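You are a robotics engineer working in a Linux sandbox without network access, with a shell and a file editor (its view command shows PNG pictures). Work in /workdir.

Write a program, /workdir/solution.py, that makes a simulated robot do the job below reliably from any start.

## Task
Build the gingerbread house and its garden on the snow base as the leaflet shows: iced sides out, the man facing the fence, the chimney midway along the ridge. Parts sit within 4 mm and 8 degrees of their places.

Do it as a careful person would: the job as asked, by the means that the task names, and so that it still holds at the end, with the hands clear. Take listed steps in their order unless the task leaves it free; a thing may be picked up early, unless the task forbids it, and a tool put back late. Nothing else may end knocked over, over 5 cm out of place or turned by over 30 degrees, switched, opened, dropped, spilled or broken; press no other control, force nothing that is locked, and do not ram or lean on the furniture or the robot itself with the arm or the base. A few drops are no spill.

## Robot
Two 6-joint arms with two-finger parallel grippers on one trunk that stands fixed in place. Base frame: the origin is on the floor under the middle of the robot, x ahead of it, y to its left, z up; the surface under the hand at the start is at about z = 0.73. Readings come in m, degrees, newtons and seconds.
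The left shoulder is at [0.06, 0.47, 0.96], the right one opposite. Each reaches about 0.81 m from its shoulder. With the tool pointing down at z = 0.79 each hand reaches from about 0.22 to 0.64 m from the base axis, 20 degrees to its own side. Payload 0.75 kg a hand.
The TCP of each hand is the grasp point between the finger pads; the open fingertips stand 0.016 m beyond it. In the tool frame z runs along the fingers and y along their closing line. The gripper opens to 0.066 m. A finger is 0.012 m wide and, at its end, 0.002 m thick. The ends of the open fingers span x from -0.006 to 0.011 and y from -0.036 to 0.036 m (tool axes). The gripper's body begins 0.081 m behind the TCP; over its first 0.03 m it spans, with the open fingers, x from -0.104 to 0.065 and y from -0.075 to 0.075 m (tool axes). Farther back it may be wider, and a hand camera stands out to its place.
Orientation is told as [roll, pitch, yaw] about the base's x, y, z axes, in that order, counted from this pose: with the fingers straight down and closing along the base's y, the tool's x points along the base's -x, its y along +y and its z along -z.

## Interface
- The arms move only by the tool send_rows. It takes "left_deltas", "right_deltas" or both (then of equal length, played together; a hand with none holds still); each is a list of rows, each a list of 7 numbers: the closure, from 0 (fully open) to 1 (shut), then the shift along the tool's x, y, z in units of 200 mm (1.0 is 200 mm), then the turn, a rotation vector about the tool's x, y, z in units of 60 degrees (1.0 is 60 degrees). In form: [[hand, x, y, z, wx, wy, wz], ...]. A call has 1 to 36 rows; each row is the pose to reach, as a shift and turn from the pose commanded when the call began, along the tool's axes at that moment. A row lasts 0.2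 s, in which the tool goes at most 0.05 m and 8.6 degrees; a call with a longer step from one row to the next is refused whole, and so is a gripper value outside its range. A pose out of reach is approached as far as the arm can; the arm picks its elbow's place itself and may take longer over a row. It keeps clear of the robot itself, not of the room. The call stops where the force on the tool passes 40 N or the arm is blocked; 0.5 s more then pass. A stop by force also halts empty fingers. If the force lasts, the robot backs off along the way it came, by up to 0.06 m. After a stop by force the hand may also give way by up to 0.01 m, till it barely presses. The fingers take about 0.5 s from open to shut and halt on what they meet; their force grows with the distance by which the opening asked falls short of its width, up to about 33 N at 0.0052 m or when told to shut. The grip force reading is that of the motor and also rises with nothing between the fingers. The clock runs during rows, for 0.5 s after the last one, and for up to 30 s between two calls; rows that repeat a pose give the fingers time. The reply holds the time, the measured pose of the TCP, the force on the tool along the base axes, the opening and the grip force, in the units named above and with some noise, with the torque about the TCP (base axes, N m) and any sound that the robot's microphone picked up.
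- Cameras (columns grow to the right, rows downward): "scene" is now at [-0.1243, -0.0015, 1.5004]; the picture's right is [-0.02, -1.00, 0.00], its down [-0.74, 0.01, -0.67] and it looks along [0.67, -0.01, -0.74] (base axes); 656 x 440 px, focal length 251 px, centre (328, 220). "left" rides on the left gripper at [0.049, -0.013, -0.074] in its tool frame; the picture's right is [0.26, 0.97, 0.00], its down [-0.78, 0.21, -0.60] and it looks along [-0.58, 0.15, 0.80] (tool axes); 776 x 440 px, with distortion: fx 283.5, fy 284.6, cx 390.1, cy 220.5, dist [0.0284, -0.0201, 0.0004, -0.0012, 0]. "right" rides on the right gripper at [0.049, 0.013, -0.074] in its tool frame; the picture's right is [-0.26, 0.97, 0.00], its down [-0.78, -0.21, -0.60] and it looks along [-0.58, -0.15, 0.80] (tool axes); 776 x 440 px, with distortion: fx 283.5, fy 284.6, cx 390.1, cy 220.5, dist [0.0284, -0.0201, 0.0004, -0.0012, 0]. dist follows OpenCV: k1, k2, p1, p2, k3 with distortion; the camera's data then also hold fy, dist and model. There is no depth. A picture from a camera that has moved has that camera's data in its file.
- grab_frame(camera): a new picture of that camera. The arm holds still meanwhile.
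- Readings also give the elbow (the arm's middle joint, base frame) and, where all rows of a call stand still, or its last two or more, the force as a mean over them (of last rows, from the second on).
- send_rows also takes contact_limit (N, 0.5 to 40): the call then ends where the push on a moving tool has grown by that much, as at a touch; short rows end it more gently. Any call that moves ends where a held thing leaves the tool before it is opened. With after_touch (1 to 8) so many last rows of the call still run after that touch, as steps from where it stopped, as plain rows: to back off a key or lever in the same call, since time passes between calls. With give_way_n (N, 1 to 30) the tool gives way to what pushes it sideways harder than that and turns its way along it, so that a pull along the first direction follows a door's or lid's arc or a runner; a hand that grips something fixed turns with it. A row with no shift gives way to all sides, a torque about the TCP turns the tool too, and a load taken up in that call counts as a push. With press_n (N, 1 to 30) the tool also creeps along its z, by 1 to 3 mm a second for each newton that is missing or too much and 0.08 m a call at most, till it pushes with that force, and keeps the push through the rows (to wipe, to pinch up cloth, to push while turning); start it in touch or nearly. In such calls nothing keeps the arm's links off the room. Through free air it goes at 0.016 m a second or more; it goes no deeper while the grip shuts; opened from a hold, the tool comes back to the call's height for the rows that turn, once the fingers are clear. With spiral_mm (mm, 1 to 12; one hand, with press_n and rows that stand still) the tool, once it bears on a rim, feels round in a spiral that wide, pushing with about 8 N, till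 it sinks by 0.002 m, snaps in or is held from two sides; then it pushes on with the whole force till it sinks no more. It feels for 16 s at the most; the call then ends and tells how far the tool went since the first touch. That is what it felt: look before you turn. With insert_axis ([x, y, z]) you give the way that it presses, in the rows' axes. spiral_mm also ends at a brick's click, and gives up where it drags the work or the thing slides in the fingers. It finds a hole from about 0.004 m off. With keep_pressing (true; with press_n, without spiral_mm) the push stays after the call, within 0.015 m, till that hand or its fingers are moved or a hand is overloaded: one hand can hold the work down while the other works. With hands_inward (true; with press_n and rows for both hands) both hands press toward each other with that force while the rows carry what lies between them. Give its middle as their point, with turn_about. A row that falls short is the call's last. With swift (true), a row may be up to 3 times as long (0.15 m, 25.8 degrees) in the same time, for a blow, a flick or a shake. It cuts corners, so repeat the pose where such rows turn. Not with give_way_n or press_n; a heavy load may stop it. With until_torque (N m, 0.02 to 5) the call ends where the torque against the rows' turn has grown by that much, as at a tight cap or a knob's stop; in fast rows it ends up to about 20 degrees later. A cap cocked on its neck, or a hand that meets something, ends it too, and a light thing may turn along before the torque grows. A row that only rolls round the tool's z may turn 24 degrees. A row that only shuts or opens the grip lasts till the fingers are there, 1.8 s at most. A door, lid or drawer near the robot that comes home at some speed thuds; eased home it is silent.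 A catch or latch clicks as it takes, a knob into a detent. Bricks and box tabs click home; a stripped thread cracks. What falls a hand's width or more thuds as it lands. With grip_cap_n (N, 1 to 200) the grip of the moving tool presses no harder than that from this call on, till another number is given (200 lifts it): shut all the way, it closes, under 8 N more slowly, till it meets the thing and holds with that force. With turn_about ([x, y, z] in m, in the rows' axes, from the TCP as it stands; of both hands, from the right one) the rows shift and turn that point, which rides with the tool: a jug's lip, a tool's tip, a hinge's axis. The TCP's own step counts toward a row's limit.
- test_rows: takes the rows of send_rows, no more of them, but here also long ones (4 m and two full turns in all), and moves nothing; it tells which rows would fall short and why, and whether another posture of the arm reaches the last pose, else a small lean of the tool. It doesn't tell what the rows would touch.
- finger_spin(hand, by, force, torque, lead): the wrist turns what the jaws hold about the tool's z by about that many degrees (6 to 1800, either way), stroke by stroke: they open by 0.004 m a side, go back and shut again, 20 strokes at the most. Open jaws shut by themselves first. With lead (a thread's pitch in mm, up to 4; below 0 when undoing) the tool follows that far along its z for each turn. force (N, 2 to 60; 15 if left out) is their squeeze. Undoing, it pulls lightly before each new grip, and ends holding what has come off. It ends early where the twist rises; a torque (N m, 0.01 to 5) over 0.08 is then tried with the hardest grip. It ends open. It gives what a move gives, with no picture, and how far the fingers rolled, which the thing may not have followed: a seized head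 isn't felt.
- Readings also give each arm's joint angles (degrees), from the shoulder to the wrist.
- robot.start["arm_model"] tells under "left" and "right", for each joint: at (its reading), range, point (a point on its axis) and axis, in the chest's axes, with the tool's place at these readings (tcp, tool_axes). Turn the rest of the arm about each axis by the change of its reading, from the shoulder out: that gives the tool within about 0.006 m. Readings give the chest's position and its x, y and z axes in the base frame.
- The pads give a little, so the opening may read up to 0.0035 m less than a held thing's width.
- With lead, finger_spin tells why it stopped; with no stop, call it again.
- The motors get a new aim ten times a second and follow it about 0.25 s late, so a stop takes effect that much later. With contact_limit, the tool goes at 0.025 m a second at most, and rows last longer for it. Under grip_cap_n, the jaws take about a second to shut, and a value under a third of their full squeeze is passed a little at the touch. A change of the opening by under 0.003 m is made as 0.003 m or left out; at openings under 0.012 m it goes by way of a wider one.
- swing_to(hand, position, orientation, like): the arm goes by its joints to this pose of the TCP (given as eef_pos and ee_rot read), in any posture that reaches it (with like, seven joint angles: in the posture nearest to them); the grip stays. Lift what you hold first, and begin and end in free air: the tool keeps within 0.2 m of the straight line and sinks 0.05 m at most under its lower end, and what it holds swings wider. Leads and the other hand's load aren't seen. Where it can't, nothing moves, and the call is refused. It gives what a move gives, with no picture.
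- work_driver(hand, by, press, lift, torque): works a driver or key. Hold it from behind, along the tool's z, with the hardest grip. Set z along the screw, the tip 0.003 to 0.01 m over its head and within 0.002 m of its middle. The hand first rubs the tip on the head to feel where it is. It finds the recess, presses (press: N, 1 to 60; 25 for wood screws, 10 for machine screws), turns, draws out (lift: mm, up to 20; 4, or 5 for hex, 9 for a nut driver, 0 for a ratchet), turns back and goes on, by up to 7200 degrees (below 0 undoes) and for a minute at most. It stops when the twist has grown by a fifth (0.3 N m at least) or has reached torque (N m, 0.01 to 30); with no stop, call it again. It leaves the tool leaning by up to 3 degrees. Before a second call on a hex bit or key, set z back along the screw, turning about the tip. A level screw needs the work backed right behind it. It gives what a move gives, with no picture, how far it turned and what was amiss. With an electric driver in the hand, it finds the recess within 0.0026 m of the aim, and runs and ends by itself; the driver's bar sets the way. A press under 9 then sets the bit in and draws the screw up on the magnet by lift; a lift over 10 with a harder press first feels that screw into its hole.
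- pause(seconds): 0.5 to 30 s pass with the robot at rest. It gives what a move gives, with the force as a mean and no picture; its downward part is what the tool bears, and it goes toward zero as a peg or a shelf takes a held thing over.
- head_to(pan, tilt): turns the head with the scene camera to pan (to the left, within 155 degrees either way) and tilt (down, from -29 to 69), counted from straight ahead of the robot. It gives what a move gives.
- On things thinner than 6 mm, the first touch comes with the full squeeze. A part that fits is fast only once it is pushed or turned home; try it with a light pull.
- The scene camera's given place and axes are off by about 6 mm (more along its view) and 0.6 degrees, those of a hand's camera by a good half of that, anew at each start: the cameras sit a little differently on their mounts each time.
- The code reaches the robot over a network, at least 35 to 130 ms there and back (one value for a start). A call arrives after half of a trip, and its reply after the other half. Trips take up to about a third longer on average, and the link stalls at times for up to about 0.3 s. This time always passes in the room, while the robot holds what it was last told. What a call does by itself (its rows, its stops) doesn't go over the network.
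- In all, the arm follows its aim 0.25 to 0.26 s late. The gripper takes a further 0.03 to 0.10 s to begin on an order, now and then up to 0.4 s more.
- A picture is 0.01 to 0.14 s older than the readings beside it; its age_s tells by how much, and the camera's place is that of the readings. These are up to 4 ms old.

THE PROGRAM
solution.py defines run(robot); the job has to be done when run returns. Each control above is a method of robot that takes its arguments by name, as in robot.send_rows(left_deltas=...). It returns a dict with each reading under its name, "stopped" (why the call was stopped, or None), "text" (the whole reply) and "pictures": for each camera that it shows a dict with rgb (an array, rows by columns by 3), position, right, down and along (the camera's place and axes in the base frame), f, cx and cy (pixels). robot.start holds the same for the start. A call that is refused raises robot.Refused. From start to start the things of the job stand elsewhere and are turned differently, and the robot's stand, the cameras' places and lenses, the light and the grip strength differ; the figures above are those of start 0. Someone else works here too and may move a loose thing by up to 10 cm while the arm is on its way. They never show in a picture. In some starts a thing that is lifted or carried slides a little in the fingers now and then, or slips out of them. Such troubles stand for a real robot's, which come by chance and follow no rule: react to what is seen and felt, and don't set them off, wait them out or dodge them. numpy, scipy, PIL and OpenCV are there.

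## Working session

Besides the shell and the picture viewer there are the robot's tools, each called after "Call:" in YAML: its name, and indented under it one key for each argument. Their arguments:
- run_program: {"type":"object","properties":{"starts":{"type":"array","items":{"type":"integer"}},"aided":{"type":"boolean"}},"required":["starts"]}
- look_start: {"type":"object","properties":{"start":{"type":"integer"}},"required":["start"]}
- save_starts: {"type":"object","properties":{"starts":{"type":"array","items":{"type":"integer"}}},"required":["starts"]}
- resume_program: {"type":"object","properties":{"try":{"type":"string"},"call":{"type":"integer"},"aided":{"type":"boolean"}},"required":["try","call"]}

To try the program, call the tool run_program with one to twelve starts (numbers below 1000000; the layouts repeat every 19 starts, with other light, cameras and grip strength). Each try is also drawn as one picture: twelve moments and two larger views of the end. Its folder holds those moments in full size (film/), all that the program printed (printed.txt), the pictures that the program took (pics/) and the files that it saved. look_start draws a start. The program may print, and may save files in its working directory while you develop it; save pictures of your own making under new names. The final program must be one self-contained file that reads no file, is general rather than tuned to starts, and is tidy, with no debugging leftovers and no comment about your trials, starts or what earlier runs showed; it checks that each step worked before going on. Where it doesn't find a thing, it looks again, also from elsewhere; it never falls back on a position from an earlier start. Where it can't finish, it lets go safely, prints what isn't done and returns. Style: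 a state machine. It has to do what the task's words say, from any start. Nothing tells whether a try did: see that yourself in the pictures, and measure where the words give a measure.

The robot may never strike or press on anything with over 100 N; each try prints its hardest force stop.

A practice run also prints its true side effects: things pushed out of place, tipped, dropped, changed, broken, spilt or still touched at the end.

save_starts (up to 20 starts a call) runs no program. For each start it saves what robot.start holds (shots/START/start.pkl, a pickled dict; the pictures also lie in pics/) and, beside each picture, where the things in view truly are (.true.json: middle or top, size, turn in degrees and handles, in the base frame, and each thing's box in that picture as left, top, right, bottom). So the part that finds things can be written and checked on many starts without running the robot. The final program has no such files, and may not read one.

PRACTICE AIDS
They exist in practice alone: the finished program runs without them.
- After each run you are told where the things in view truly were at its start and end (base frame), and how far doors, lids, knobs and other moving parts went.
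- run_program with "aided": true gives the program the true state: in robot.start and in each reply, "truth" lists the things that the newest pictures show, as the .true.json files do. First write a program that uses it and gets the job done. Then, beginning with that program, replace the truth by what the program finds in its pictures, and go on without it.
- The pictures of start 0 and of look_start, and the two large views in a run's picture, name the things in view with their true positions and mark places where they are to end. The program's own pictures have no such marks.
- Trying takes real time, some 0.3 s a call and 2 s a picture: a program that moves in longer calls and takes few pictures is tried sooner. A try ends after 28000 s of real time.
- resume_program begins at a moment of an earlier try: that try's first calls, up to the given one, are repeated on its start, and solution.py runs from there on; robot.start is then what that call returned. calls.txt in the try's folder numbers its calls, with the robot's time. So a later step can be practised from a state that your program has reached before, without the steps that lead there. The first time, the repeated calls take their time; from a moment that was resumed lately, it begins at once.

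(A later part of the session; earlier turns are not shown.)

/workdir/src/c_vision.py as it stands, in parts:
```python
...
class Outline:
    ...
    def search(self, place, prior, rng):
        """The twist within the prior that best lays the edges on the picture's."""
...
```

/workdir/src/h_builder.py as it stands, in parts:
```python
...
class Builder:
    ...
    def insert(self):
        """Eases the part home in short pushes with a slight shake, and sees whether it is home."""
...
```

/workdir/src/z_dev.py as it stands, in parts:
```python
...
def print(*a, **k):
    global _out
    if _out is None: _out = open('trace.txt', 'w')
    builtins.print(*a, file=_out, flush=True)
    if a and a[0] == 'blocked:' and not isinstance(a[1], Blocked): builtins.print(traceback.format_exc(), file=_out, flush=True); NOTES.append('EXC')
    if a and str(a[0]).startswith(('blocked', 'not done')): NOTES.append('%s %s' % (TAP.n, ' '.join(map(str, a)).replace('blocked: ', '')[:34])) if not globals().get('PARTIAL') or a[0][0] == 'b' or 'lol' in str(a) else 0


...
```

```bash
cd /workdir && cat src/h_builder.py
```

```text
# ---------------------------------------------------------------- the state machine

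PARKED = {name: shift(250, side * 520, 1050) @ pose(FINGERS_DOWN) for name, side in zip(HANDS, (1, -1))}
HEAD_POSES = ((0, 48), (12, 42), (-12, 54))
GRIP_FORCE = {"wall": 20, "front gable": 20, "back gable": 20, "roof": 20, "lollipop": 12}
LIGHT_GRIP_FORCE = 15
RECKONING_ERRORS = (ArithmeticError, LookupError, TypeError, ValueError)
PAD_STIFFNESS = 5.0  # N/mm; fingers that are told to shut fully meet a thin part with their whole force


def shake(count, degrees):
    """A small circling of the wrist over some rows, which dies away at the end."""
    phase = np.arange(count) * 2 * np.pi / 4.5
    size = np.radians(degrees) * np.clip((count - 1 - np.arange(count)) / 2, 0, 1)
    return np.outer(size * np.cos(phase), np.eye(6)[3]) + np.outer(size * np.sin(phase), np.eye(6)[4])


def differ(a, b, distance, angle):
    return (np.array(gap(a, b)) > (distance, angle)).any()


class Builder:
    """Each state is a method that does one step, checks it and returns the next state."""

    def __init__(self, robot):
        self.world, self.spots, self.attempts = World(), house() + garden(), Counter()
        self.rig = Rig(robot, self.world)
        self.wanted = self.spot = self.part = self.hand = self.grasp = self.hold = self.variant = self.search = None
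        self.passes = self.jams = 0

    def run(self, state):
        while state:
            try:
                state = state()
            except (Blocked, *RECKONING_ERRORS) as trouble:
                print("blocked:", trouble)
                state = self.back_off
            except Dropped:
                state = self.note_drop
        for spot in self.spots:
            if not spot.done:
                print("not done:", spot.name)

    # ---- helpers

    def may(self, attempt, times):
        """Counts an attempt, and tells whether it is within its allowance."""
        self.attempts[attempt] += 1
        return self.attempts[attempt] <= times

    def again(self, attempt, times):
        """The same for an attempt within the present try at a place."""
        return self.may((attempt, self.wanted, self.wanted.tries), times)

    def travel(self, hand, goal, opening=None):
        """Takes a hand to a pose by a clear way; its fingers narrow at the start or widen at the end."""
        other = self.world.other(hand)
        try:
            path = route(self.rig, hand, goal)
        except Blocked:
            if other.held or goal is PARKED[hand.name]:
                raise
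            self.park(other)
            path = route(self.rig, hand, goal)
        widen = opening is not None and opening > hand.opening + 2
        if opening is not None and not widen:
            self.rig.set_opening(hand, opening)
        if differ(hand.tool.world(), goal, 1, 1):
            self.rig.play({hand: paced(hand.name, path, 22.0 if hand.held else 35.0)})
        if widen:
            self.rig.grip(hand, opening)

    def park(self, *hands):
        for hand in sorted(hands, key=lambda hand: -hand.tool.world()[2, 3]):
            if gap(hand.tool.world(), PARKED[hand.name])[0] > 60:
                self.travel(hand, PARKED[hand.name])

    def withdraw(self, hand, way):
        tool = shift(*way) @ hand.tool.world()
        self.rig.glide(hand, leaned(hand, tool, tool[:3, 3], elbow=26.0)[0], pace=6.0)

    def squeeze(self, hand):
        """Shuts the fingers on the part; tells whether they hold something of its width."""
        force = GRIP_FORCE.get(self.part.name, LIGHT_GRIP_FORCE)
        with suppress(Blocked):
            self.rig.grip(hand, min(hand.grasp.width, 6) - force / PAD_STIFFNESS, grip_cap_n=force)
        return hand.grips() and -7 < hand.opening - hand.grasp.width < 5 + 0.4 * hand.grasp.give

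    def draw_off(self, hand):
        self.withdraw(hand, -hand.tool.world()[:3, 2] * (hand.grasp.depth(self.part) + 15))

    def let_go(self, hand):
        hand.held = None
        self.rig.grip(hand, hand.grasp.opening)
        self.draw_off(hand)

    def study(self, hands, *things):
        """Takes pictures with the hands' cameras; returns the evidence for each of the things."""
        for hand in hands:
            self.rig.look(hand)
            if not hand.held and hand.opening > 60 and hand.calibrations < 3:
                hand.calibrations += self.world.calibrate(hand)
        return [self.world.observe(hands, thing, self.world.slacks(thing)) for thing in things]

    def has_moved(self, thing):
        """Whether the head's picture speaks against a large thing being where it was."""
        return self.world.match(self.rig.look_around(), thing, lying(3, 1)).evidence < -5

    def study_seat(self):
        """Looks with both hands' cameras; returns the evidence for the base, each built mate and the part."""
        spot = self.spot
        landmarks = [other.part for other in self.spots if other.done and other in (*spot.mates, *spot.close)]
        return self.study(list(self.world.hands.values()), self.world.base, *landmarks, self.part)

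    def peer(self, points, weights, earlier):
        """Looks at weighted points from a side that earlier cameras didn't; returns the hand that looked."""
        world = self.world
        for hand, tool in plan_look(world, points, weights, [camera[:3, 3] for camera in earlier])[:5]:
            with suppress(NoWay):
                self.travel(hand, tool, FULL_OPENING)
                self.study([hand], world.base, *world.racks.values(), world.mat)
                return hand
        raise NoWay("no view of the place")

    def watch(self, tools, place):
        """Sends the idle hand to where it sees the part at a place, clear of the other's poses."""
        for vantage in plan_watch(self.world, self.hand, self.part, place, tools)[:6]:
            with suppress(NoWay):
                return self.travel(self.world.other(self.hand), vantage, FULL_OPENING)

    def set_pin(self, pin):
        """Lowers a hand's shut finger tips from just over the base into their slot."""
        hand, base, rig = pin.hand, self.world.base, self.rig
        for _ in range(4):
            over = shift(z=9) @ pin.tool(base.world())
            rig.settle(hand, over, TIP, (2, 1, 3))
            rig.nudge(hand, TIP, carry(over, TIP), [Z, base.world()[:3, 0]], 1.0)
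            rig.glide(hand, shift(z=-11.5) @ over, pace=4.0, free=False)
            pin.seat = pin.level = max(pin.height(base), -6.5)
            if pin.seat < -2:
                return
            rig.glide(hand, shift(z=5) @ over, pace=4.0)
            self.study([hand], base)
        raise Blocked("the finger tips miss the slot")

    def drag(self, pins, path):
        """Takes the pins along a path of the base in short stretches; tells whether they stayed in their slots."""
        base = self.world.base
        for first in range(0, len(path), 3):
            stretch = path[first:first + 3]
            self.rig.play({pin.hand: pin.follow(base, stretch) for pin in pins}, free=False)
            base.settle(base.parent, inverse(base.parent.world()) @ stretch[-1], lying(8, 4))
            if max(pin.height(base) for pin in pins) > 1:
                return False
            for pin in pins:
                pin.bear_lightly(base)
        return True

    def pull_pins(self, pins):
        """Lifts the finger tips out of their slots; where they stick, the shoulder alone pulls on."""
        rig, hands = self.rig, [pin.hand for pin in pins]
        lines = {hand: rig.line(hand, shift(z=35) @ hand.tool.world()) for hand in hands}
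        rig.play({hand: paced(hand.name, line, 8.0) for hand, line in lines.items()}, free=False)
        for pin in pins * 2:
            if pin.height(self.world.base) < 10:
                rig.sink(pin.hand, carry(pin.hand.tool.world(), TIP), -25)
        if min(pin.height(self.world.base) for pin in pins) < 10:
            raise Blocked("the finger tips stick in the slot")

    def obstacles(self, part):
        return Obstacles(scenery(self.world, [part] + [spot.part for spot in self.spot.close if spot.done]))

    def targets(self):
        """The place that is to be filled, and the free ones where its part may stop over."""
        return [self.wanted] + [spot for spot in self.wanted.stopovers if not spot.done]

    def grip_tool(self, back=0.0):
        """The tool's pose for gripping the part, or so far back from it."""
        tool = taking(self.hand, self.part, self.grasp)[0] @ shift(z=-back)
        return leaned(self.hand, tool, tool[:3, 3], elbow=28.0)[0]

    def seat(self, back=0.0):
        """The part's pose so far back from where it is to be let go."""
        return self.world.base.world() @ shift(*self.spot.drift()) @ self.spot.short(self.variant, back)

    def seat_tool(self, back):
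        tool = self.seat(back) @ inverse(self.part.local)
        return leaned(self.hand, tool, carry(self.seat(back), self.spot.lead), elbow=24.0)[0]

    def short_of_seat(self):
        """How far the held part's lead is from its seat: along its way in, and across it."""
        miss = carry(inverse(self.seat()) @ self.part.world(), self.spot.lead) - self.spot.lead
        return -miss @ self.spot.way, np.linalg.norm(np.cross(miss, self.spot.way))

    def hold_changed(self):
        return differ(inverse(self.hold) @ shift(*TIP), inverse(self.part.local) @ shift(*TIP), 4, 8)

    def way_out(self):
        """The direction in which the part comes free."""
        seated = max(self.spot.error(self.part, self.world.base)) < 20
        return -self.part.world()[:3, :3] @ self.spot.way if seated else Z

    def reopen(self, spot, located):
        """Puts a disturbed place back on the list, unless something that is built rests on its part."""
        if not any(other.done and spot in other.mates for other in self.spots):
            spot.done, spot.part.located = False, located

    def onward(self):
        return self.steer if self.world.holder() else self.choose

    # ---- states: getting ready

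    def survey(self):
        """Finds the mat, the racks and the base in the head's picture, from another angle if need be."""
        world = self.world
        if not self.may("survey", 12):
            return self.finish
        self.park(*world.hands.values())
        head = self.rig.look_around(*HEAD_POSES[(self.attempts["survey"] - 1) % len(HEAD_POSES)])
        world.observe([head], world.mat)
        for thing in (*world.racks.values(), world.base):
            if not thing.located or world.observe([head], thing, world.slacks(thing)[:2]) < -2:
                guesses = [shift(x, y) @ thing.local for x, y in disc(0, 0, 75, 8)]
                guesses += [thing.local @ turn(Z, yaw) for yaw in range(0, 360, 20) if thing is world.base or not yaw]
                thing.located = world.hunt([head], thing, guesses, lying(45, 7)) > 5 or thing is not world.base
        if not world.base.located:
            return self.survey
        return self.steer if world.holder() else self.take_bearings

    def take_bearings(self):
        """Learns each arm's errors by looking at its rack and at the base."""
        world = self.world
        for hand, rack in zip(world.hands.values(), world.racks.values()):
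            for thing, height, swivel in ((rack, 200, 0), (world.base, 150, 35), (world.base, 110, -35)):
                point = thing.world()[:3, 3] - 45 * unit((thing.centre() - SHOULDER[hand.name]) * (1, 1, 0))
                built = thing is world.base and any(spot.done for spot in self.spots)
                self.travel(hand, above(hand, point, height + 90 * built, swivel), FULL_OPENING)
                evidence, = self.study([hand], thing)
            if evidence <= 0:
                world.base.located = False
                return self.survey
            self.park(hand)
        world.mat_edge = min(world.mat_edge, world.mat.world()[0, 3] - MAT_SIZE[0] / 2)
        return self.choose

    def choose(self):
        """Takes up the leaflet's next step, with the part and the grasp that suit it best."""
        world = self.world
        due = (spot for spot in self.spots if not spot.done and spot.ready())
        spot = self.spot = self.wanted = next((spot for spot in due if spot.tries < spot.most_tries), None)
        if spot is None:
            return self.review if self.may("review", 2) else self.finish
        used = [other.part for other in self.spots if other.done]
        parts = [part for part in world.parts if part.name == spot.kind and part not in used]
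        self.part = next((part for part in parts if not part.located and part.searches < 3), None)
        if self.part:
            return self.begin_search
        parts = [part for part in parts if part.located]
        if parts and differ(world.base.world(), stage(world, spot.hand), 22, 8) and self.may(("slide", spot.hand), 6):
            return self.slide_base
        spot.tries += 1
        self.passes = 0
        plans = [(*plan_pick(world, part, spot, self.obstacles(part)), part) for part in parts]
        _, found, part = min(plans, key=lambda plan: plan[0] - 50 * (plan[2] is spot.part), default=(0, None, None))
        if found is None:
            return self.choose
        spot.part, self.part, (self.hand, self.grasp) = part, part, found
        return self.approach

    def slide_base(self):
        """Turns and shifts the base toward where the hand that builds next can reach all places."""
        world, rig = self.world, self.rig
        path, pins = plan_slide(world, stage(world, self.spot.hand), self.spots)
        self.park(*world.hands.values())
        for pin in pins:
            for height in (45, 16):
                self.travel(pin.hand, shift(z=height) @ pin.tool(world.base.world()), 0.0)
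                if self.study([pin.hand], world.base)[0] <= 0:
                    return self.survey
            self.set_pin(pin)
        path = [world.base.world() @ inverse(path[0]) @ base for base in path]
        goal = path[-1]
        for _ in range(2):
            seen = self.drag(pins, path) and self.study([pin.hand for pin in pins], world.base)[0] > 0
            if not seen or not differ(world.base.world(), goal, 8, 3):
                break
            onward = goal @ inverse(world.base.world()) @ path[-1]
            path = [blend(path[-1], onward, share) for share in (0.3, 0.6, 0.9)]
        self.pull_pins(pins)
        evidence, = self.study([pin.hand for pin in pins], world.base)
        self.park(*world.hands.values())
        return self.survey if evidence <= 0 or self.has_moved(world.mat) else self.choose

    # ---- states: finding a part

    def begin_search(self):
        """Takes hints from the head's picture of where a missing part may be."""
        world, part = self.world, self.part
        cameras = self.search.cameras if part.searches else []
        part.searches += 1
        self.park(*world.hands.values())
        head = self.rig.look_around()
        for thing in (world.mat, world.base):
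< truncated lines 304-320 >
...), 4)
        for _ in range(2):
            clues.append(world.clues(self.peer(points, np.ones(len(points)), [clue.camera for clue in clues])))
        part.located = world.identify(part, clues, near, self.search.berths) > 15
        if not part.located:
            return self.scan
        if max(spot.error(part, world.base)) > 12:
            return self.choose
        part.settle(world.base, inverse(world.base.world()) @ part.world(), spread(2, 3), shift(*part.middle))
        spot.part = part
        return self.inspect

    # ---- states: taking a part

    def approach(self):
        """Looks at the part from some way off and from just over it."""
        world, hand, part = self.world, self.hand, self.part
        giver, before = world.holder(), part.local
        for backs, least in (((45, 25, 8), -3), ((8,), 0)):
            tools = [self.grip_tool(self.grasp.depth(part) + back) for back in backs]
            reachable = (tool for tool in tools if joint_margin(hand.solve(tool)) > -2)
            self.travel(hand, next(reachable, tools[0]), self.grasp.opening)
            things = [part] if giver else [part.parent, part]
            evidence = self.study([hand, giver] if giver else [hand], *things)
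            if evidence[-1] <= least and not giver:
                if evidence[0] < -5 and self.may(("survey for", part), 1):
                    return self.survey
                part.located, part.searches = False, 0
                return self.choose
            if differ(before @ shift(*part.middle), part.local @ shift(*part.middle), 9, 15):
                return self.onward()
        if not giver and self.wanted.holds(part, world.base, -1):
            return self.inspect
        if differ(tools[0], self.grip_tool(self.grasp.depth(part) + 8), 14, 20):
            return self.approach if self.again("approach", 2) else self.onward()
        fits = giver or squeezing_in(hand, part, self.grasp, self.obstacles(part)) < np.inf
        return self.grip if fits else self.choose

    def grip(self):
        """Closes on the part, gets it clear and sees how it sits between the fingers."""
        hand, part, grasp, rig = self.hand, self.part, self.grasp, self.rig
        giver, tool, way_out = self.world.holder(), self.grip_tool(), self.way_out()
        rig.feel(hand, tool @ shift(z=-6), pace=5.0)
        if grasp.sink:
            rig.settle(hand, tool @ shift(z=-6), TIP, (2, 1, 3))
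            for more in (0, 2.5, 5):
                if not more or hand.push[2] < 3.5:
                    rig.feel(hand, shift(z=-grasp.sink - more) @ tool, pace=3.0, free=False)
        else:
            rig.feel(hand, tool)
            rig.settle(hand, tool, TIP, (1.5, 1.2, 1.5), 2)
        hand.held, hand.grasp = giver and part, grasp
        if not self.squeeze(hand):
            self.let_go(hand)
            return self.onward()
        planned = grasp.tool @ shift(*TIP)
        slip = to_twist(inverse(planned) @ inverse(part.world()) @ hand.tool.world() @ shift(*TIP))
        held = planned @ from_twist(slip * ((1, 0, 1, 1, 1, 1) if part.name == "lollipop" else (1, 0, 1, 0, 1, 0)))
        doubt = spread((1.2, 0.3, 1.2), (2, 2, 1) if grasp.final else 5)
        part.settle(hand.tool, shift(*TIP) @ inverse(held), doubt, held)
        hand.held = part
        if giver:
            self.let_go(giver)
        elif grasp.sink:
            self.withdraw(hand, lifting(self.world, hand) * 32)
        else:
            self.withdraw(hand, way_out * (40 if part.name == "lollipop" else max(32, self.spot.depth + 8)))
        self.study([hand, giver] if giver else [hand], part)
        return self.steer

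    def steer(self):
        """Decides whether the part can go to its place as it is held."""
        hand = self.hand = self.world.holder()
        self.hold, self.jams = self.part.local, 0
        if self.part.doubted and self.may(("present", self.part, self.wanted.tries, self.passes), 2):
            return self.present
        if not self.again("steer", 10):
            return self.set_down
        hold = Grasp(inverse(self.hold), hand.grasp.width, 0.0)
        for spot in self.targets() if hand.grasp.final else ():
            self.variant = placing(self.world, hand, spot, hold, self.obstacles(self.part))[1]
            if self.variant is not None:
                self.spot = spot
                return self.bring
        return self.hand_over if self.passes < 6 else self.set_down

    def present(self):
        """Shows a stray part's iced side to the other hand's camera, to be sure which way round it is held."""
        hand, viewer = self.hand, self.world.other(self.hand)
        found = plan_showing(self.world, hand)
        if found:
            self.park(viewer)
            self.travel(hand, found[0])
            self.travel(viewer, found[1], FULL_OPENING)
            self.study([hand, viewer])
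            self.part.doubted = self.world.rethink_hold(hand) <= 0 or gap(self.hold, self.part.local)[1] > 90
            self.park(viewer)
        return self.steer

    def hand_over(self):
        """Holds the part out to the other hand, for a better grasp."""
        giver, taker = self.hand, self.world.other(self.hand)
        self.passes += 1
        plans = (plan_handover(self.world, giver, spot, self.obstacles(self.part)) for spot in self.targets())
        found = next(filter(None, plans), None)
        if found is None:
            return self.set_down
        self.park(taker)
        self.travel(giver, found[1] @ inverse(self.part.local))
        self.hand, self.grasp = taker, found[0]
        return self.approach

    # ---- states: putting a part in its place

    def bring(self):
        """Makes sure that the base is still there, and carries the part to over its place."""
        if self.has_moved(self.world.base):
            return self.survey
        self.travel(self.hand, self.seat_tool(self.spot.hover))
        return self.post

    def post(self):
        """Sends the idle hand to where it can watch the part go in, and checks how the part is held."""
        world, hand, part, spot = self.world, self.hand, self.part, self.spot
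        tools = [self.seat_tool(back) for back in (spot.depth + 6, 0, spot.hover + 40)]
        tools.append(tools[1] @ shift(z=-hand.grasp.depth(part) - 20))
        self.watch(tools, self.seat(spot.depth + 6))
        base_seen, *mates_seen, part_seen = self.study_seat()
        if base_seen <= 0:
            return self.survey
        for mate, seen in zip(spot.mates, mates_seen):
            if seen < -20:
                self.reopen(mate, False)
        if not spot.ready():
            return self.set_down
        if part_seen <= 0 or part.doubted:
            part_seen = world.rethink_hold(hand)
            part.doubted = gap(self.hold, part.local)[1] > 90
        return self.align if part_seen > 0 and not self.hold_changed() else self.steer

    def align(self):
        """Lines the part up by eye, just short of where it engages."""
        hand, spot, rig = self.hand, self.spot, self.rig
        if spot.hover > spot.depth + 25 and not self.jams:
            rig.glide(hand, self.seat_tool(spot.hover - 5), pace=5.0)
        rig.glide(hand, self.seat_tool(spot.depth + 6), pace=5.0)
        if self.study_seat()[-1] <= 0 or self.hold_changed():
            self.withdraw(hand, self.way_out() * 12)
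            return self.steer
        for back in (3, 2.5, 2):
            rig.glide(hand, self.seat_tool(spot.depth + back), pace=3.0)
            if self.short_of_seat()[1] < 2:
                break
        lead, mouth = carry(self.part.local, spot.lead), carry(self.seat(spot.depth), spot.lead)
        if spot.kind != "lollipop":
            rig.nudge(hand, lead, mouth, [self.seat()[:3, :3] @ spot.way])
            return self.balance if spot.kind == "chimney" else self.insert
        rig.dip(hand, lead, mouth, 3.5)
        left, aside = self.short_of_seat()
        if left < spot.depth - 1.5 and aside < 4:
            return self.balance
        return self.align if self.again("dip", 8) else self.steer

    def insert(self):
        """Eases the part home in short pushes with a slight shake, and sees whether it is home."""
        hand, spot, rig = self.hand, self.spot, self.rig
        stalls, left = 0, self.short_of_seat()[0]
        while left > 0.7 and stalls < 2:
            entering = left > spot.depth - 4 or stalls
            path = paced(hand.name, rig.line(hand, self.seat_tool(max(left - 8, -1.5))), 1.0 if entering else 2.5)
            path += path[-1:] * 6 * stalls
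            rig.play({hand: path}, False, shake(len(path), (0.3 + 0.15 * (self.jams + stalls)) * bool(entering)))
            before, left = left, self.short_of_seat()[0]
            stalls = stalls + 1 if left > before - 3 else 0
        self.world.belief.loosen(self.world.base, lying(0.7, 0.3))
        if self.study_seat()[-1] < -3:
            self.withdraw(hand, self.way_out() * (spot.depth + 6))
            return self.steer
        self.jams += 1
        left = self.short_of_seat()[0]
        engaged = left < spot.depth - 4
        if left < 2.5 or engaged and self.jams > 4:
            return self.release
        if self.jams > 4:
            self.withdraw(hand, self.way_out() * 15)
            return self.steer
        return self.insert if engaged and self.jams % 2 else self.align

    def balance(self):
        """Lowers a part that nothing guides (chimney, lollipop) to just over its seat, and keeps it centred."""
        hand, rig = self.hand, self.rig
        for _ in range(5):
            left = self.short_of_seat()[0]
            if left < 1:
                break
            rig.sink(hand, self.seat()[:3, 3], min(left, 3.0))
            rig.nudge(hand, self.part.local[:3, 3], self.seat()[:3, 3], [Z], 0.8)
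        if self.study_seat()[-1] < -3 or self.short_of_seat()[0] > self.spot.depth - 4:
            self.withdraw(hand, Z * (self.spot.depth + 6))
            return self.steer
        rig.nudge(hand, self.part.local[:3, 3], self.seat()[:3, 3], [Z])
        return self.release

    def release(self):
        """Opens the fingers as far as there is room; if they are caught between two parts, it tries higher up."""
        hand, part, width = self.hand, self.part, self.hand.grasp.width
        obstacles = Obstacles(scenery(self.world, [part]))
        opening = next((width + more for more in (14, 11)
                        if obstacles.clearance(gripper(hand.tool.world(), width + more)) > 2), width + 7)
        hand.held = None
        self.rig.grip(hand, opening)
        if hand.opening < min(opening - 3, width + 4) and self.again("open", 2):
            self.squeeze(hand)
            self.withdraw(hand, self.way_out() * 6)
            return self.release
        doubt = spread((0.8, 0.8, 0.4), 6) if part.name == "lollipop" else spread(1.2, 2.5)
        part.settle(self.world.base, shift(*self.spot.drift()) @ self.variant, doubt, shift(*self.spot.lead))
        self.draw_off(hand)
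        return self.inspect

    def inspect(self):
        """Checks that the part sits as the leaflet shows."""
        part, spot = self.part, self.spot
        part.located, part.searches = self.study_seat()[-1] > 0, 0
        distance, angle = spot.error(part, self.world.base)
        spot.done = spot is self.wanted and part.located and spot.holds(part, self.world.base)
        if not spot.done and part.located and spot.kind == "roof" and distance < 12 and self.again("press", 2):
            return self.press
        if spot.kind == "lollipop" and part.located and spot.slant < angle < 15:
            spot.let_go[:2, 3] = 0.8 * spot.let_go[:2, 3] - 0.3 * unit(part.local[:2, 2])
        return self.choose

    def press(self):
        """Presses a roof panel that stands proud down onto its pegs."""
        hand, rig = self.world.hands[self.spot.hand], self.rig
        point = carry(self.part.world(), (0, 58, 3))
        tool = above(hand, point, 0.0) @ shift(*-TIP)
        self.travel(hand, shift(z=30) @ tool, 0.0)
        self.study_seat()
        point, before = carry(self.part.world(), (0, 58, 3)), point
        rig.glide(hand, shift(*point - before + 4 * Z) @ tool, pace=6.0)
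        goal = carry(self.world.base.world() @ self.spot.local, (0, 58, 3)) - 3 * Z
        path = paced(hand.name, rig.line(hand, shift(*goal - before) @ tool), 2.0)
        rig.play({hand: path + path[-1:] * 6}, False, shake(len(path) + 6, 0.4))
        self.withdraw(hand, 40 * Z)
        self.part.settle(self.world.base, self.spot.local, spread(1.5, 3), shift(*self.spot.lead))
        return self.inspect

    def review(self):
        """Looks the work over from three sides, and takes up again what has been disturbed."""
        world, cameras = self.world, []
        done = [spot for spot in self.spots if spot.done]
        evidence = np.zeros(len(done))
        for _ in range(3 * bool(done)):
            points = np.array([spot.part.centre() + 12 * Z for spot in done])
            hand = self.peer(points, 1 / (1 + evidence.clip(0) / 10), cameras)
            cameras.append(hand.camera.world())
            evidence += [world.observe([hand], spot.part, world.slacks(spot.part)) for spot in done]
        for spot, seen in zip(done, evidence):
            if seen < -8 or not spot.holds(spot.part, world.base, 1):
                self.reopen(spot, seen > 0)
        return self.finish if all(spot.done for spot in done) else self.choose

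    # ---- states: mishaps and the end

    def note_drop(self):
        """Gives up a part that has left the fingers as missing, near where it fell."""
        self.world.lose(self.part)
        for hand in self.world.hands.values():
            hand.held = None
        self.withdraw(self.hand, 25 * Z)
        return self.choose

    def set_down(self):
        """Lowers the held part onto a free patch and lets go of it."""
        hand = self.world.holder()
        found = plan_set_down(self.world, hand)
        if found is None:
            raise NoWay("no free patch to set the part down on")
        self.travel(hand, shift(z=30) @ found[0])
        self.rig.glide(hand, found[0], pace=4.0, free=False)
        self.world.lose(self.part)
        self.let_go(hand)
        return self.begin_search

    def back_off(self):
        """Draws both hands back from whatever stopped them."""
        if not self.may("mishap", 30):
            return self.finish if self.may("finish", 3) else None
        for hand in self.world.hands.values():
            with suppress(Blocked):
                self.withdraw(hand, 35 * (self.way_out() if hand.held else unit(Z - 2 * hand.tool.world()[:3, 2])))
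        return self.onward()

    def finish(self):
        """Lets go of what is still held, and takes the hands clear."""
        if self.world.holder():
            self.set_down()
        self.park(*self.world.hands.values())


def run(robot):
    builder = Builder(robot)
    builder.run(builder.survey)
```

```bash
cd /workdir && grep -n "class Pin" -A125 src/g_planning.py; grep -n "mat_edge" src/*.py
```

```text
593:class Pin:
594-    """How one hand's shut fingers stand in a slot of the base."""
595-
596-    def __init__(self, hand, point, flip, tilt, sway):
597-        self.hand, self.point, self.seat, self.level = hand, point, point[2], point[2]
598-        self.cost = (tilt / 25) ** 2 + (sway / 10) ** 2
599-        self.local = (shift(*point) @ turn(X, sway) @ turn(Y, tilt * np.sign(point[0])) @ turn(Z, flip)
600-                      @ pose(FINGERS_DOWN) @ shift(*-TIP))
601-
602-    def tool(self, base):
603-        return leaned(self.hand, base @ self.local, carry(base, self.point), 40.0, 42.0)[0]
604-
605-    def height(self, base):
606-        """How far the finger tips are over the base's top."""
607-        return carry(inverse(base.world()) @ self.hand.tool.world(), TIP)[2]
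608-
609-    def follow(self, base, path):
610-        """Joint poses that take the base along a path; pushing outward digs the tips in, so they then aim higher."""
611-        tip = carry(base.world(), self.point)
612-        outward = (carry(path[-1], self.point) - tip) @ unit((tip - SHOULDER[self.hand.name]) * (1, 1, 0))
613-        lift = self.level - self.point[2] + np.clip(outward / 5, -1.5, 2.5)
614-        return [self.hand.solve(shift(z=lift) @ self.tool(place)) for place in path]
615-
616-    def bear_lightly(self, base):
617-        """Aims lower where the tips ride up, and higher where they bear so hard that the mat might come along."""
618-        rise = max(self.height(base) - self.seat - 1, 0)
619-        self.level += np.clip((self.hand.push[2] - 3) / 4 - rise / 2, -1.5, 2)
620-
621-    def rate(self, path, built):
622-        """Adds the cost of following the base, on which the built parts stand."""
623-        self.tools = [self.tool(base) for base in path]
624-        joints = [self.hand.solve(tool) for tool in self.tools]
625-        self.cost += max(strain(q) for q in joints)
626-        if self.cost < np.inf:
627-            in_base = [inverse(base) @ tool for base, tool in zip(path, self.tools)]
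628-            self.cost += max((tool[1, 2] / 0.25) ** 2 + (tool[0, 2] / 0.5) ** 2 for tool in in_base)
629-            self.cost += crowding(min(built.clearance(gripper(tool, 0.0), 14) for tool in in_base) - 5)
630-            self.cost += np.inf if abs(in_base[0][1, 2]) > 0.3 or np.abs(np.diff(joints, axis=0)).max() > 2 else 0
631-        return self
632-
633-
634-def plan_slide(world, goal, spots):
635-    """A path of the base toward a goal, as far as two pins can take it, and those pins."""
636-    start, options = world.base.world(), []
637-    placed = [(spot.part.local, [spot.part.hull]) for spot in spots if spot.done]
638-    built = Obstacles(placed + [(shift(z=-100), [world.base.hull])])
639-    free = {side: [point for point in points if built.clearance([(shift(*point), FINGERS[1][:1])]) > 0]
640-            for side, points in PINS.items()}
641-    wanted = wrap(heading(goal) - heading(start))
642-    for share in (1, 0.75, 0.5, 0.33, 0.2, -0.4):
643-        if abs(wanted * share) > 115 or share < 0 and abs(wanted) < 130:
644-            continue
645-        path = slide_path(world, start, goal, wanted * share)
646-        few = [path[k] for k in np.linspace(0, len(path) - 1, 4).astype(int)]
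647-        for side in (-1, 1):
648-            left, right = (sorted((Pin(hand, point, flip, tilt, sway).rate(few, built) for point in free[s]
649-                                   for flip in (0, 180) for tilt in range(-30, 31, 15) for sway in (0, 12)),
650-                                  key=lambda pin: pin.cost)[:12]
651-                           for hand, s in zip(world.hands.values(), (side, -side)))
652-            for a, b in ((a, b) for a in left for b in right if a.cost + b.cost < np.inf):
653-                room = min(Obstacles(gripper(one, 0.0)).clearance(gripper(two, 0.0), 50)
654-                           for one, two in zip(a.tools, b.tools))
655-                cost = a.cost + b.cost + crowding((room - 20) / 3) + 12 * (1 - share)
656-                options.append((cost + 300 / np.linalg.norm(a.point - b.point), len(options), path, (a, b)))
657-    if not options or min(options)[0] == np.inf:
658-        raise NoWay("the base is out of reach")
659-    return min(options)[2:]
660-
661-
src/e_world.py:117:        self.base.located, self.mat_edge = False, np.inf
src/g_planning.py:582:    base = shift(max(425.0, world.mat_edge + 68), y, world.mat.world()[2, 3] + BASE_THICKNESS) @ turn(Z, yaw)
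src/h_builder.py:243:        world.mat_edge = min(world.mat_edge, world.mat.world()[0, 3] - MAT_SIZE[0] / 2)
```

```bash
cd /workdir && cat src/f_motion.py; grep -n "short" runs/053_start237/trace.txt | head; grep -n "short" runs/053_start256/trace.txt | head
```

```text
# ---------------------------------------------------------------- driving the arms

TOUCH = 16.0  # N; the joints' friction alone reads less than this


class Dropped(Exception):
    """What a hand held has left it."""


class Blocked(Exception):
    """A move was stopped."""


class NoWay(Blocked):
    """No way was found for a move, so it wasn't begun."""


def read_joints(reply, hand):
    """Joint angles, sharpened by the finer reading of the tool's pose."""
    q = np.radians(np.delete(reply[hand + "_joint angles"], 2)) * JOINT_SIGNS[hand]
    turned = Rotation.from_euler("xyz", reply[hand + "_ee_rot"], degrees=True).as_matrix()
    tool, model = pose(turned @ FINGERS_DOWN, np.array(reply[hand + "_eef_pos"]) * 1000), forward(hand, q)
    weights = np.repeat([1 / 0.1, 1 / np.radians(0.05)], 3)
    slopes = adjoint(inverse(model)) @ joint_twists(hand, q) * weights[:, None]
    system = np.r_[slopes, np.eye(6) / np.radians(0.04)]
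    return q + np.linalg.lstsq(system, np.r_[to_twist(inverse(model) @ tool) * weights, np.zeros(6)])[0]


def lag(hand, q, way):
    """How far each joint's aim must lie from where it is to stop, given its way (-1, 0 or 1)."""
    tool, points, _ = chain(hand, q)
    levers = np.diff([points[1], points[2], points[3], tool[:3, 3]], axis=0) @ spin(Z * q[0])[:, 0]
    load = levers @ (1, 0.7, 0.15) / 1000
    ahead = np.array([0.12, 0.15 - 1.2 * load, -0.15, 0.15, 0.12, 0.1])
    back = np.array([-0.12, -0.35 - 4.0 * load, -0.75, -0.15, -0.24, -0.1])
    return np.radians((ahead + back) / 2 + way * (ahead - back) / 2)


def rows_between(hand, a, b, pace):
    """How many rows (a fraction) the way between two joint poses takes at a pace in mm a row."""
    distance, angle = gap(forward(hand, a), forward(hand, b))
    return max(distance / pace, angle / 7.0, np.degrees(np.abs(b - a).max()) / 9.0)


def paced(hand, path, pace):
    """Resamples a path of joint poses into rows that start and end gently."""
    marks = np.cumsum([0] + [rows_between(hand, a, b, pace) + 1e-9 for a, b in zip(path, path[1:])])
    ramp = [0.35, 0.7] if marks[-1] > 2.5 else []
    steps = np.array(ramp + [1] * max(1, int(np.ceil(marks[-1] - 2 * sum(ramp)))) + ramp[::-1])
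    at = np.cumsum(steps) / steps.sum() * marks[-1]
    return list(np.array([np.interp(at, marks, column) for column in np.array(path).T]).T)


class Rig:
    """Plays joint paths on the robot, making up for the joints' sag and friction."""

    def __init__(self, robot, world):
        self.robot, self.world = robot, world
        self.closure = dict.fromkeys(HANDS, 0.0)
        self.way = {name: np.zeros(6) for name in HANDS}
        self.note(robot.start)
        self.aim = {name: self.resting_aim(hand) for name, hand in world.hands.items()}
        for name, hand in world.hands.items():
            hand.view = View(robot.start["pictures"][name])

    def note(self, reply):
        for name, hand in self.world.hands.items():
            hand.place_at(read_joints(reply, name))
            hand.opening, hand.squeeze = reply[name + "_opening"] * 1000, reply[name + "_gripper_force"]
            hand.push = np.array(reply[name + "_contact_force"])

    def resting_aim(self, hand):
        return hand.joints.read + lag(hand.name, hand.joints.read, self.way[hand.name])

    def aims_for(self, hand, path):
        aims, last, way = [], hand.joints.read.copy(), self.way[hand.name]
        for q in path:
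            changed = ((q - last) * way > 0) | (np.abs(q - last) > np.radians(0.12))
            way[changed], last[changed] = np.sign(q - last)[changed], q[changed]
            aims.append(q + lag(hand.name, q, way))
        return aims

    def play(self, paths, free=True, shakes=None, **options):
        """Moves hands through rows of joint poses; in free air it learns from where they stop."""
        if any(q is None for path in paths.values() for q in path):
            raise NoWay("out of reach")
        count = max(len(path) for path in paths.values())
        before = {hand: hand.joints.read for hand in paths}
        aims = {hand: np.array(self.aims_for(hand, path + path[-1:] * (count - len(path))))
                + (0 if shakes is None else shakes) for hand, path in paths.items()}
        self.send(aims, **options)
        for hand in paths:
            moved = np.abs(hand.joints.read - before[hand]) > np.radians(0.15)
            error = self.resting_aim(hand) - self.aim[hand.name]
            slack = np.abs(lag(hand.name, hand.joints.read, 1) - lag(hand.name, hand.joints.read, -1))
            stuck = np.where(error * self.way[hand.name] < 0, error, error - error.clip(-slack, slack))
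            self.aim[hand.name] = self.aim[hand.name] + free * 0.7 * np.where(moved, error, stuck)

    def send(self, aims, **options):
        rows, last = {hand: [] for hand in aims}, {hand: self.aim[hand.name] for hand in aims}
        for step in zip(*aims.values()):
            sizes = [gap(forward(hand.name, last[hand]), forward(hand.name, q)) for hand, q in zip(aims, step)]
            parts = int((np.array(sizes) / (48, 8.2)).max()) + 1
            for hand, q in zip(aims, step):
                rows[hand] += list(np.linspace(last[hand], q, parts + 1)[1:])
                last[hand] = q
        for first in range(0, len(rows[hand]), 36):
            self.call({hand: some[first:first + 36] for hand, some in rows.items()}, **options)

    def call(self, aims, **options):
        deltas = {}
        for hand, some in aims.items():
            origin = inverse(forward(hand.name, self.aim[hand.name]))
            units = np.repeat([200, np.radians(60)], 3)
            deltas[hand.name + "_deltas"] = [
                [self.closure[hand.name], *(to_twist(origin @ forward(hand.name, q)) / units).tolist()] for q in some]
            self.aim[hand.name] = some[-1]
        try:
            reply = self.robot.send_rows(**deltas, **options)
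        except self.robot.Refused as refusal:
            reply = dict(self.robot.pause(seconds=0.5), stopped=str(refusal))
        self.note(reply)
        trouble = reply["stopped"]
        for hand in aims:
            if reply["stopped"] or hand.name + " hand out of reach" in reply["text"]:
                short = gap(forward(hand.name, self.aim[hand.name]), forward(hand.name, self.resting_aim(hand)))
                trouble = trouble or (short[0] > 10 or short[1] > 4) and "the arm fell short"
                self.way[hand.name][:] = 0
                self.aim[hand.name] = self.resting_aim(hand)
        if self.world.holder() and not any(hand.held and hand.grips() for hand in self.world.hands.values()):
            raise Dropped()
        if trouble:
            raise Blocked(trouble)

    def set_opening(self, hand, opening):
        """The fingers go to this opening during the hand's next move."""
        self.closure[hand.name] = float(np.clip(1 - opening / FULL_OPENING, 0, 1))

    def grip(self, hand, opening, **options):
        self.set_opening(hand, opening)
        self.call({hand: [self.aim[hand.name]]}, **options)

    def line(self, hand, goal, start=None):
        """Joint poses along a straight line of the tool."""
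        origin = hand.tool.world() if start is None else start
        count = int(max(np.array(gap(origin, goal)) / (10, 4))) + 1
        path = [hand.solve(blend(origin, goal, k / count)) for k in range(count + 1)]
        path[0] = hand.joints.read if start is None else path[0]
        if any(q is None for q in path) or np.abs(np.diff(path, axis=0)).max() > 1.5:
            raise NoWay("out of reach")
        return path

    def glide(self, hand, goal, pace=12.0, free=True, **options):
        self.play({hand: paced(hand.name, self.line(hand, goal), pace)}, free, **options)

    def feel(self, hand, goal, pace=4.0, free=True):
        """Glides where the finger tips might meet something, and stops if they do."""
        self.glide(hand, goal, pace, free, contact_limit=TOUCH)
        if np.linalg.norm(hand.push) > TOUCH:
            raise Blocked("the finger tips met something")

    def settle(self, hand, tool, point, tolerance, tries=3):
        """Corrects the tool's pose until a point on it is within a tolerance along its axes."""
        for _ in range(tries):
            miss = carry(inverse(tool) @ hand.tool.world(), point) - point
            if (np.abs(miss) < tolerance).all():
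                break
            self.feel(hand, tool)

    def step(self, hand, step, rows=1):
        """Turns some joints a little; the others' aims go to the middle of their friction, so that they stay put."""
        before = self.resting_aim(hand)
        self.way[hand.name] = np.sign(step) * (np.abs(step) > np.radians(0.02))
        start = self.aim[hand.name] + self.resting_aim(hand) - before
        self.call({hand: list(np.linspace(start, start + step, rows + 1)[1:])})

    def nudge(self, hand, point, goal, ways, tolerance=0.6):
        """Brings a point on the tool onto a line or plane through a goal by the wrist, whose steps are the finest."""
        across = np.linalg.svd(np.array(ways))[2][len(ways):]
        for _ in range(6):
            at = carry(hand.tool.world(), point)
            miss, slopes = across @ (goal - at), across @ hand.joints.slopes(at) * (0, 0, 0, 1, 1, 0)
            if np.linalg.norm(miss) < tolerance:
                break
            step = slopes.T @ np.linalg.solve(slopes @ slopes.T + 60 ** 2 * np.eye(len(miss)), miss)
            self.step(hand, 0.7 * step.clip(-0.012, 0.012))

    def sink(self, hand, point, distance):
        """Lowers a point by the shoulder alone, so that it keeps to a true arc."""
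        self.step(hand, np.eye(6)[1] * distance / np.linalg.norm(hand.joints.slopes(point)[:, 1]), 4)

    def dip(self, hand, point, goal, beyond):
        """Sinks a point on the tool through a goal."""
        arc, pushes = hand.joints.slopes(goal)[:, 1], 0
        for _ in range(6):
            left = (goal - carry(hand.tool.world(), point)) @ unit(arc)
            pushes += left < 1
            if left < -0.7 * beyond or pushes > 2:
                break
            if left >= 1:
                self.nudge(hand, point, goal, [arc], 0.8)
            self.sink(hand, goal, min(left + beyond, 3.5))

    def look(self, hand):
        hand.view = View(self.robot.grab_frame(camera=hand.name)["pictures"][hand.name])
        read = backward(hand.name, hand.view.stated @ inverse(camera_mount(hand.name)))
        if read is not None and np.abs(read - hand.joints.read).max() < np.radians(2):
            hand.place_at(read)

    def look_around(self, *pan_and_tilt):
        if pan_and_tilt:
            self.note(self.robot.head_to(pan=pan_and_tilt[0], tilt=pan_and_tilt[1]))
        head = self.world.head
        head.view = View(self.robot.grab_frame(camera="scene")["pictures"]["scene"])
        head.camera.settle(None, head.view.stated, spread((6, 6, 10), 0.6))
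        return head

24:blocked: the arm fell short
24:blocked: the arm fell short
```

```bash
cd /workdir && grep -n -i "trunk\|torso\|chest" src/*.py | head; sed -n 15,30p runs/053_start237/trace.txt | cut -c1-220; grep -n "def strain" -A16 src/g_planning.py; grep -n "def scenery" -A16 src/g_planning.py; python3 - <<'E'
import sys; sys.path.insert(0,'/workdir')
import pickle
L=pickle.load(open('/workdir/runs/053_start237/log.pkl','rb'))
print(L.keys())
for i,c in enumerate(L['calls'][:80]):
    t=str(c)
    if 'robot\'s body' in t or "robot's body" in t:
        j=t.find("body"); print(i,t[max(0,j-300):j+200]); print()
E
```

```text
    base [498.2  67.1 752.8   0.    0.1   6.2] [([0.5, 0.067, 0.746], 6.0)]
CHOOSE [None] call 18 t=43 real=51 cpu=7
SLIDE_BASE [left wall] call 18 t=43 real=51 cpu=7
      base ok | #20l e47 q0.84 s157 z0.9 d1.3/0.2
      base ok | #22l e50 q0.88 s123 z1.4 d0.6/0.2
      nudge #23 0 [0.8] [0.8]
      base ok | #26r e51 q0.93 s112 z1.3 d2.2/0.1
      base ok | #28r e55 q0.95 s100 z0.9 d0.4/0.1
      nudge #30 0 [-0.1] [-0.1]
blocked: the arm fell short
BACK_OFF [left wall] call 34 t=72 real=107 cpu=12
CHOOSE [left wall] call 36 t=75 real=113 cpu=12
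SLIDE_BASE [left wall] call 36 t=75 real=113 cpu=12
      base ok | #40l e38 q0.80 s129 z0.8 d3.8/2.1
      base ok | #42l e40 q0.77 s141 z0.6 d0.3/0.0
      nudge #43 0 [0.6] [0.6]
35:def strain(q):
36-    """A cost for a posture near the ends of the joints' ranges."""
37-    if joint_margin(q) < 0:
38-        return np.inf
39-    degrees = np.degrees(q)
40-    return (max(0, 50 - degrees[2]) / 14) ** 2 + (max(0, 35 - degrees[4]) / 10) ** 2 \
41-        + (max(0, 12 - joint_margin(q)) / 6) ** 2 + (degrees[5] / 250) ** 2
42-
43-
44-class Obstacles:
45-    """Convex solids to keep clear of, each given as (pose, hulls)."""
46-
47-    def __init__(self, solids):
48-        self.solids = [(inverse(place), hull, carry(place, hull.skin)) for place, hulls in solids for hull in hulls]
49-        self.bounds = np.array([(skin.min(0), skin.max(0)) for _, _, skin in self.solids])
50-
51-    def clearance(self, solids, enough=20.0):
66:def scenery(world, but=()):
67-    """All that stands on the table now."""
68-    return [(thing.world(), [thing.hull]) for thing in world.standing_things(but)] + [(np.eye(4), PLATFORM)]
69-
70-
71-def route(rig, hand, goal):
72-    """A joint path to a pose that keeps the arm and its load clear, no higher than need be."""
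73-    start, other = hand.tool.world(), rig.world.other(hand)
74-    things, other_arm = Obstacles(scenery(rig.world, [hand.held])), Obstacles(other.body())
75-    berth = 8 if other.held else 20
76-
77-    def room(tool):
78-        solids = hand.body(tool) + ([(tool @ hand.held.local, [hand.held.hull])] if hand.held else [])
79-        return min(things.clearance(solids), other_arm.clearance(solids, 20 + berth) - berth)
80-
81-    def risk(path):
82-        """Whether a path touches something, and how much room it lacks for comfort."""
dict_keys(['calls', 'obs', 'states', 'snaps', 'start'])
33 , -6.2, 0.4]\nleft_ft_torque: [0.03, -0.11, 0.02]\nleft_opening: 0.0\nleft_gripper_force: 14.9\nleft_joint angles: [64.9, 37.6, 0.0, 100.0, -47.1, 34.9, -81.8]\nleft_elbow: [0.157, 0.261, 1.1611]\nleft hand out of reach, approached as far as the arm can: row 2 (row 2: the arm would meet the robot's body; short by 0.011 m and 2.0 degrees)\nright_eef_pos: [0.5056, -0.0079, 0.7671]\nright_ee_rot: [15.0, -9.8, -10.7]\nright_contact_force: [-0.3, -0.4, -2.4]\nright_ft_torque: [0.04, -0.11, 0.04]\nrig

34 3.6, -2.9]\nleft_ft_torque: [-0.05, -0.01, -0.06]\nleft_opening: 0.0\nleft_gripper_force: 14.9\nleft_joint angles: [65.5, 36.9, 0.0, 100.8, -47.0, 34.9, -81.7]\nleft_elbow: [0.1539, 0.263, 1.164]\nleft hand out of reach, approached as far as the arm can: row 2 (row 2: the arm would meet the robot's body; short by 0.004 m and 0.0 degrees)\nright_eef_pos: [0.5047, -0.0071, 0.7676]\nright_ee_rot: [15.0, -9.7, -10.6]\nright_contact_force: [0.6, -0.6, -2.7]\nright_ft_torque: [0.02, -0.1, 0.0]\nright_
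```

```bash
cd /workdir && cat > tmp/body.py <<'E'
import sys,glob,pickle,re,numpy as np
sys.path.insert(0,'/workdir')
for f in sorted(glob.glob('/workdir/runs/0[45]*_start*/log.pkl')):
    try: L=pickle.load(open(f,'rb'))
    except Exception as e: continue
    for i,c in enumerate(L['calls']):
        t=str(c)
        for m in re.finditer(r"(left|right) hand out of reach[^\\]*",t):
            if 'body' in m.group(0):
                h=m.group(1)
                g=lambda k: re.search(h+'_'+k+r': (\[[^\]]*\])',t).group(1)
                print(f.split('/')[-2],i,h,g('joint angles'),g('elbow'),g('eef_pos'),m.group(0)[-36:])
E
timeout 500 python3 tmp/body.py | head -40; grep -n "def joint_margin" -B3 -A12 src/a_geometry.py; grep -n "LIMITS\|RANGE" src/a_geometry.py
```

```text
043_start21 1017 left [84.6, 47.6, 0.0, 81.3, -108.5, 66.3, -55.1] [0.0849, 0.2088, 1.118] [0.289, -0.1048, 0.9244] y; short by 0.005 m and 0.0 degrees)
043_start21 1017 left [84.6, 47.6, 0.0, 81.3, -108.5, 66.3, -55.1] [0.0849, 0.2088, 1.118] [0.289, -0.1048, 0.9244] : [0.742, 0.813]}], 'pictures': {}})
043_start7 365 left [55.5, 31.2, 0.0, 114.4, 5.4, 59.9, -35.9] [0.1771, 0.2999, 1.186] [0.2108, 0.2215, 0.7582] y; short by 0.006 m and 0.0 degrees)
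043_start7 365 left [55.5, 31.2, 0.0, 114.4, 5.4, 59.9, -35.9] [0.1771, 0.2999, 1.186] [0.2108, 0.2215, 0.7582] : [0.741, 0.813]}], 'pictures': {}})
043_start7 366 left [55.5, 31.2, 0.0, 114.6, 5.4, 59.7, -35.9] [0.1771, 0.2999, 1.186] [0.2103, 0.2223, 0.7574] y; short by 0.009 m and 1.0 degrees)
043_start7 366 left [55.5, 31.2, 0.0, 114.6, 5.4, 59.7, -35.9] [0.1771, 0.2999, 1.186] [0.2103, 0.2223, 0.7574] : [0.741, 0.813]}], 'pictures': {}})
043_start7 373 left [54.7, 31.6, 0.0, 114.5, 6.8, 60.1, -36.1] [0.1801, 0.3, 1.1841] [0.2096, 0.2228, 0.7566] y; short by 0.005 m and 0.0 degrees)
043_start7 373 left [54.7, 31.6, 0.0, 114.5, 6.8, 60.1, -36.1] [0.1801, 0.3, 1.1841] [0.2096, 0.2228, 0.7566] : [0.741, 0.813]}], 'pictures': {}})
043_start7 374 left [54.8, 31.7, 0.0, 114.5, 6.8, 60.1, -36.1] [0.1801, 0.3, 1.1841] [0.2095, 0.223, 0.7565] y; short by 0.009 m and 1.0 degrees)
043_start7 374 left [54.8, 31.7, 0.0, 114.5, 6.8, 60.1, -36.1] [0.1801, 0.3, 1.1841] [0.2095, 0.223, 0.7565] : [0.741, 0.813]}], 'pictures': {}})
043_start7 375 left [54.8, 31.7, 0.0, 114.5, 6.8, 60.1, -36.1] [0.1801, 0.3, 1.1841] [0.2094, 0.2231, 0.7564] y; short by 0.008 m and 1.0 degrees)
043_start7 375 left [54.8, 31.7, 0.0, 114.5, 6.8, 60.1, -36.1] [0.1801, 0.3, 1.1841] [0.2094, 0.2231, 0.7564] : [0.741, 0.813]}], 'pictures': {}})
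043_start7 376 left [54.8, 31.7, 0.0, 114.5, 6.8, 60.1, -36.1] [0.1801, 0.3, 1.1841] [0.2093, 0.2232, 0.7563] y; short by 0.009 m and 1.0 degrees)
043_start7 376 left [54.8, 31.7, 0.0, 114.5, 6.8, 60.1, -36.1] [0.1801, 0.3, 1.1841] [0.2093, 0.2232, 0.7563] : [0.741, 0.813]}], 'pictures': {}})
053_start237 33 left [64.9, 37.6, 0.0, 100.0, -47.1, 34.9, -81.8] [0.157, 0.261, 1.1611] [0.3414, 0.0651, 0.7665] y; short by 0.011 m and 2.0 degrees)
053_start237 33 left [64.9, 37.6, 0.0, 100.0, -47.1, 34.9, -81.8] [0.157, 0.261, 1.1611] [0.3414, 0.0651, 0.7665] ': [0.738, 0.76]}], 'pictures': {}})
053_start237 34 left [65.5, 36.9, 0.0, 100.8, -47.0, 34.9, -81.7] [0.1539, 0.263, 1.164] [0.3361, 0.0661, 0.7689] y; short by 0.004 m and 0.0 degrees)
053_start237 34 left [65.5, 36.9, 0.0, 100.8, -47.0, 34.9, -81.7] [0.1539, 0.263, 1.164] [0.3361, 0.0661, 0.7689] ': [0.738, 0.76]}], 'pictures': {}})
053_start256 34 left [64.9, 37.6, 0.0, 100.0, -47.1, 34.9, -81.9] [0.1579, 0.2612, 1.1609] [0.3421, 0.0662, 0.7665] dy; short by 0.01 m and 2.0 degrees)
053_start256 34 left [64.9, 37.6, 0.0, 100.0, -47.1, 34.9, -81.9] [0.1579, 0.2612, 1.1609] [0.3421, 0.0662, 0.7665] : [0.722, 0.796]}], 'pictures': {}})
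053_start256 35 left [65.2, 36.9, 0.0, 100.8, -47.2, 34.8, -81.3] [0.1561, 0.263, 1.164] [0.3383, 0.0668, 0.769] y; short by 0.005 m and 0.0 degrees)
053_start256 35 left [65.2, 36.9, 0.0, 100.8, -47.2, 34.8, -81.3] [0.1561, 0.263, 1.164] [0.3383, 0.0668, 0.769] : [0.722, 0.796]}], 'pictures': {}})
144-                     np.arccos(np.clip(rest[2, 2], -1, 1)), np.arctan2(rest[2, 1], -rest[2, 0])])
145-
146-
147:def joint_margin(q):
148-    """Degrees left to the nearest end of a joint's working range."""
149-    return -np.inf if q is None else np.degrees(min((q - JOINT_LOW).min(), (JOINT_HIGH - q).min()))
150-
151-
152-def camera_mount(hand):
153-    s = 1 if hand == "left" else -1
154-    axes = [[0.256 * s, -0.776, -0.5764], [0.9667, 0.2056 * s, 0.1527 * s], [0, -0.5963, 0.8028]]
155-    return pose(Rotation.from_matrix(axes).as_matrix(), (48.5, -12.8 * s, -73.9))
156-
157-
```

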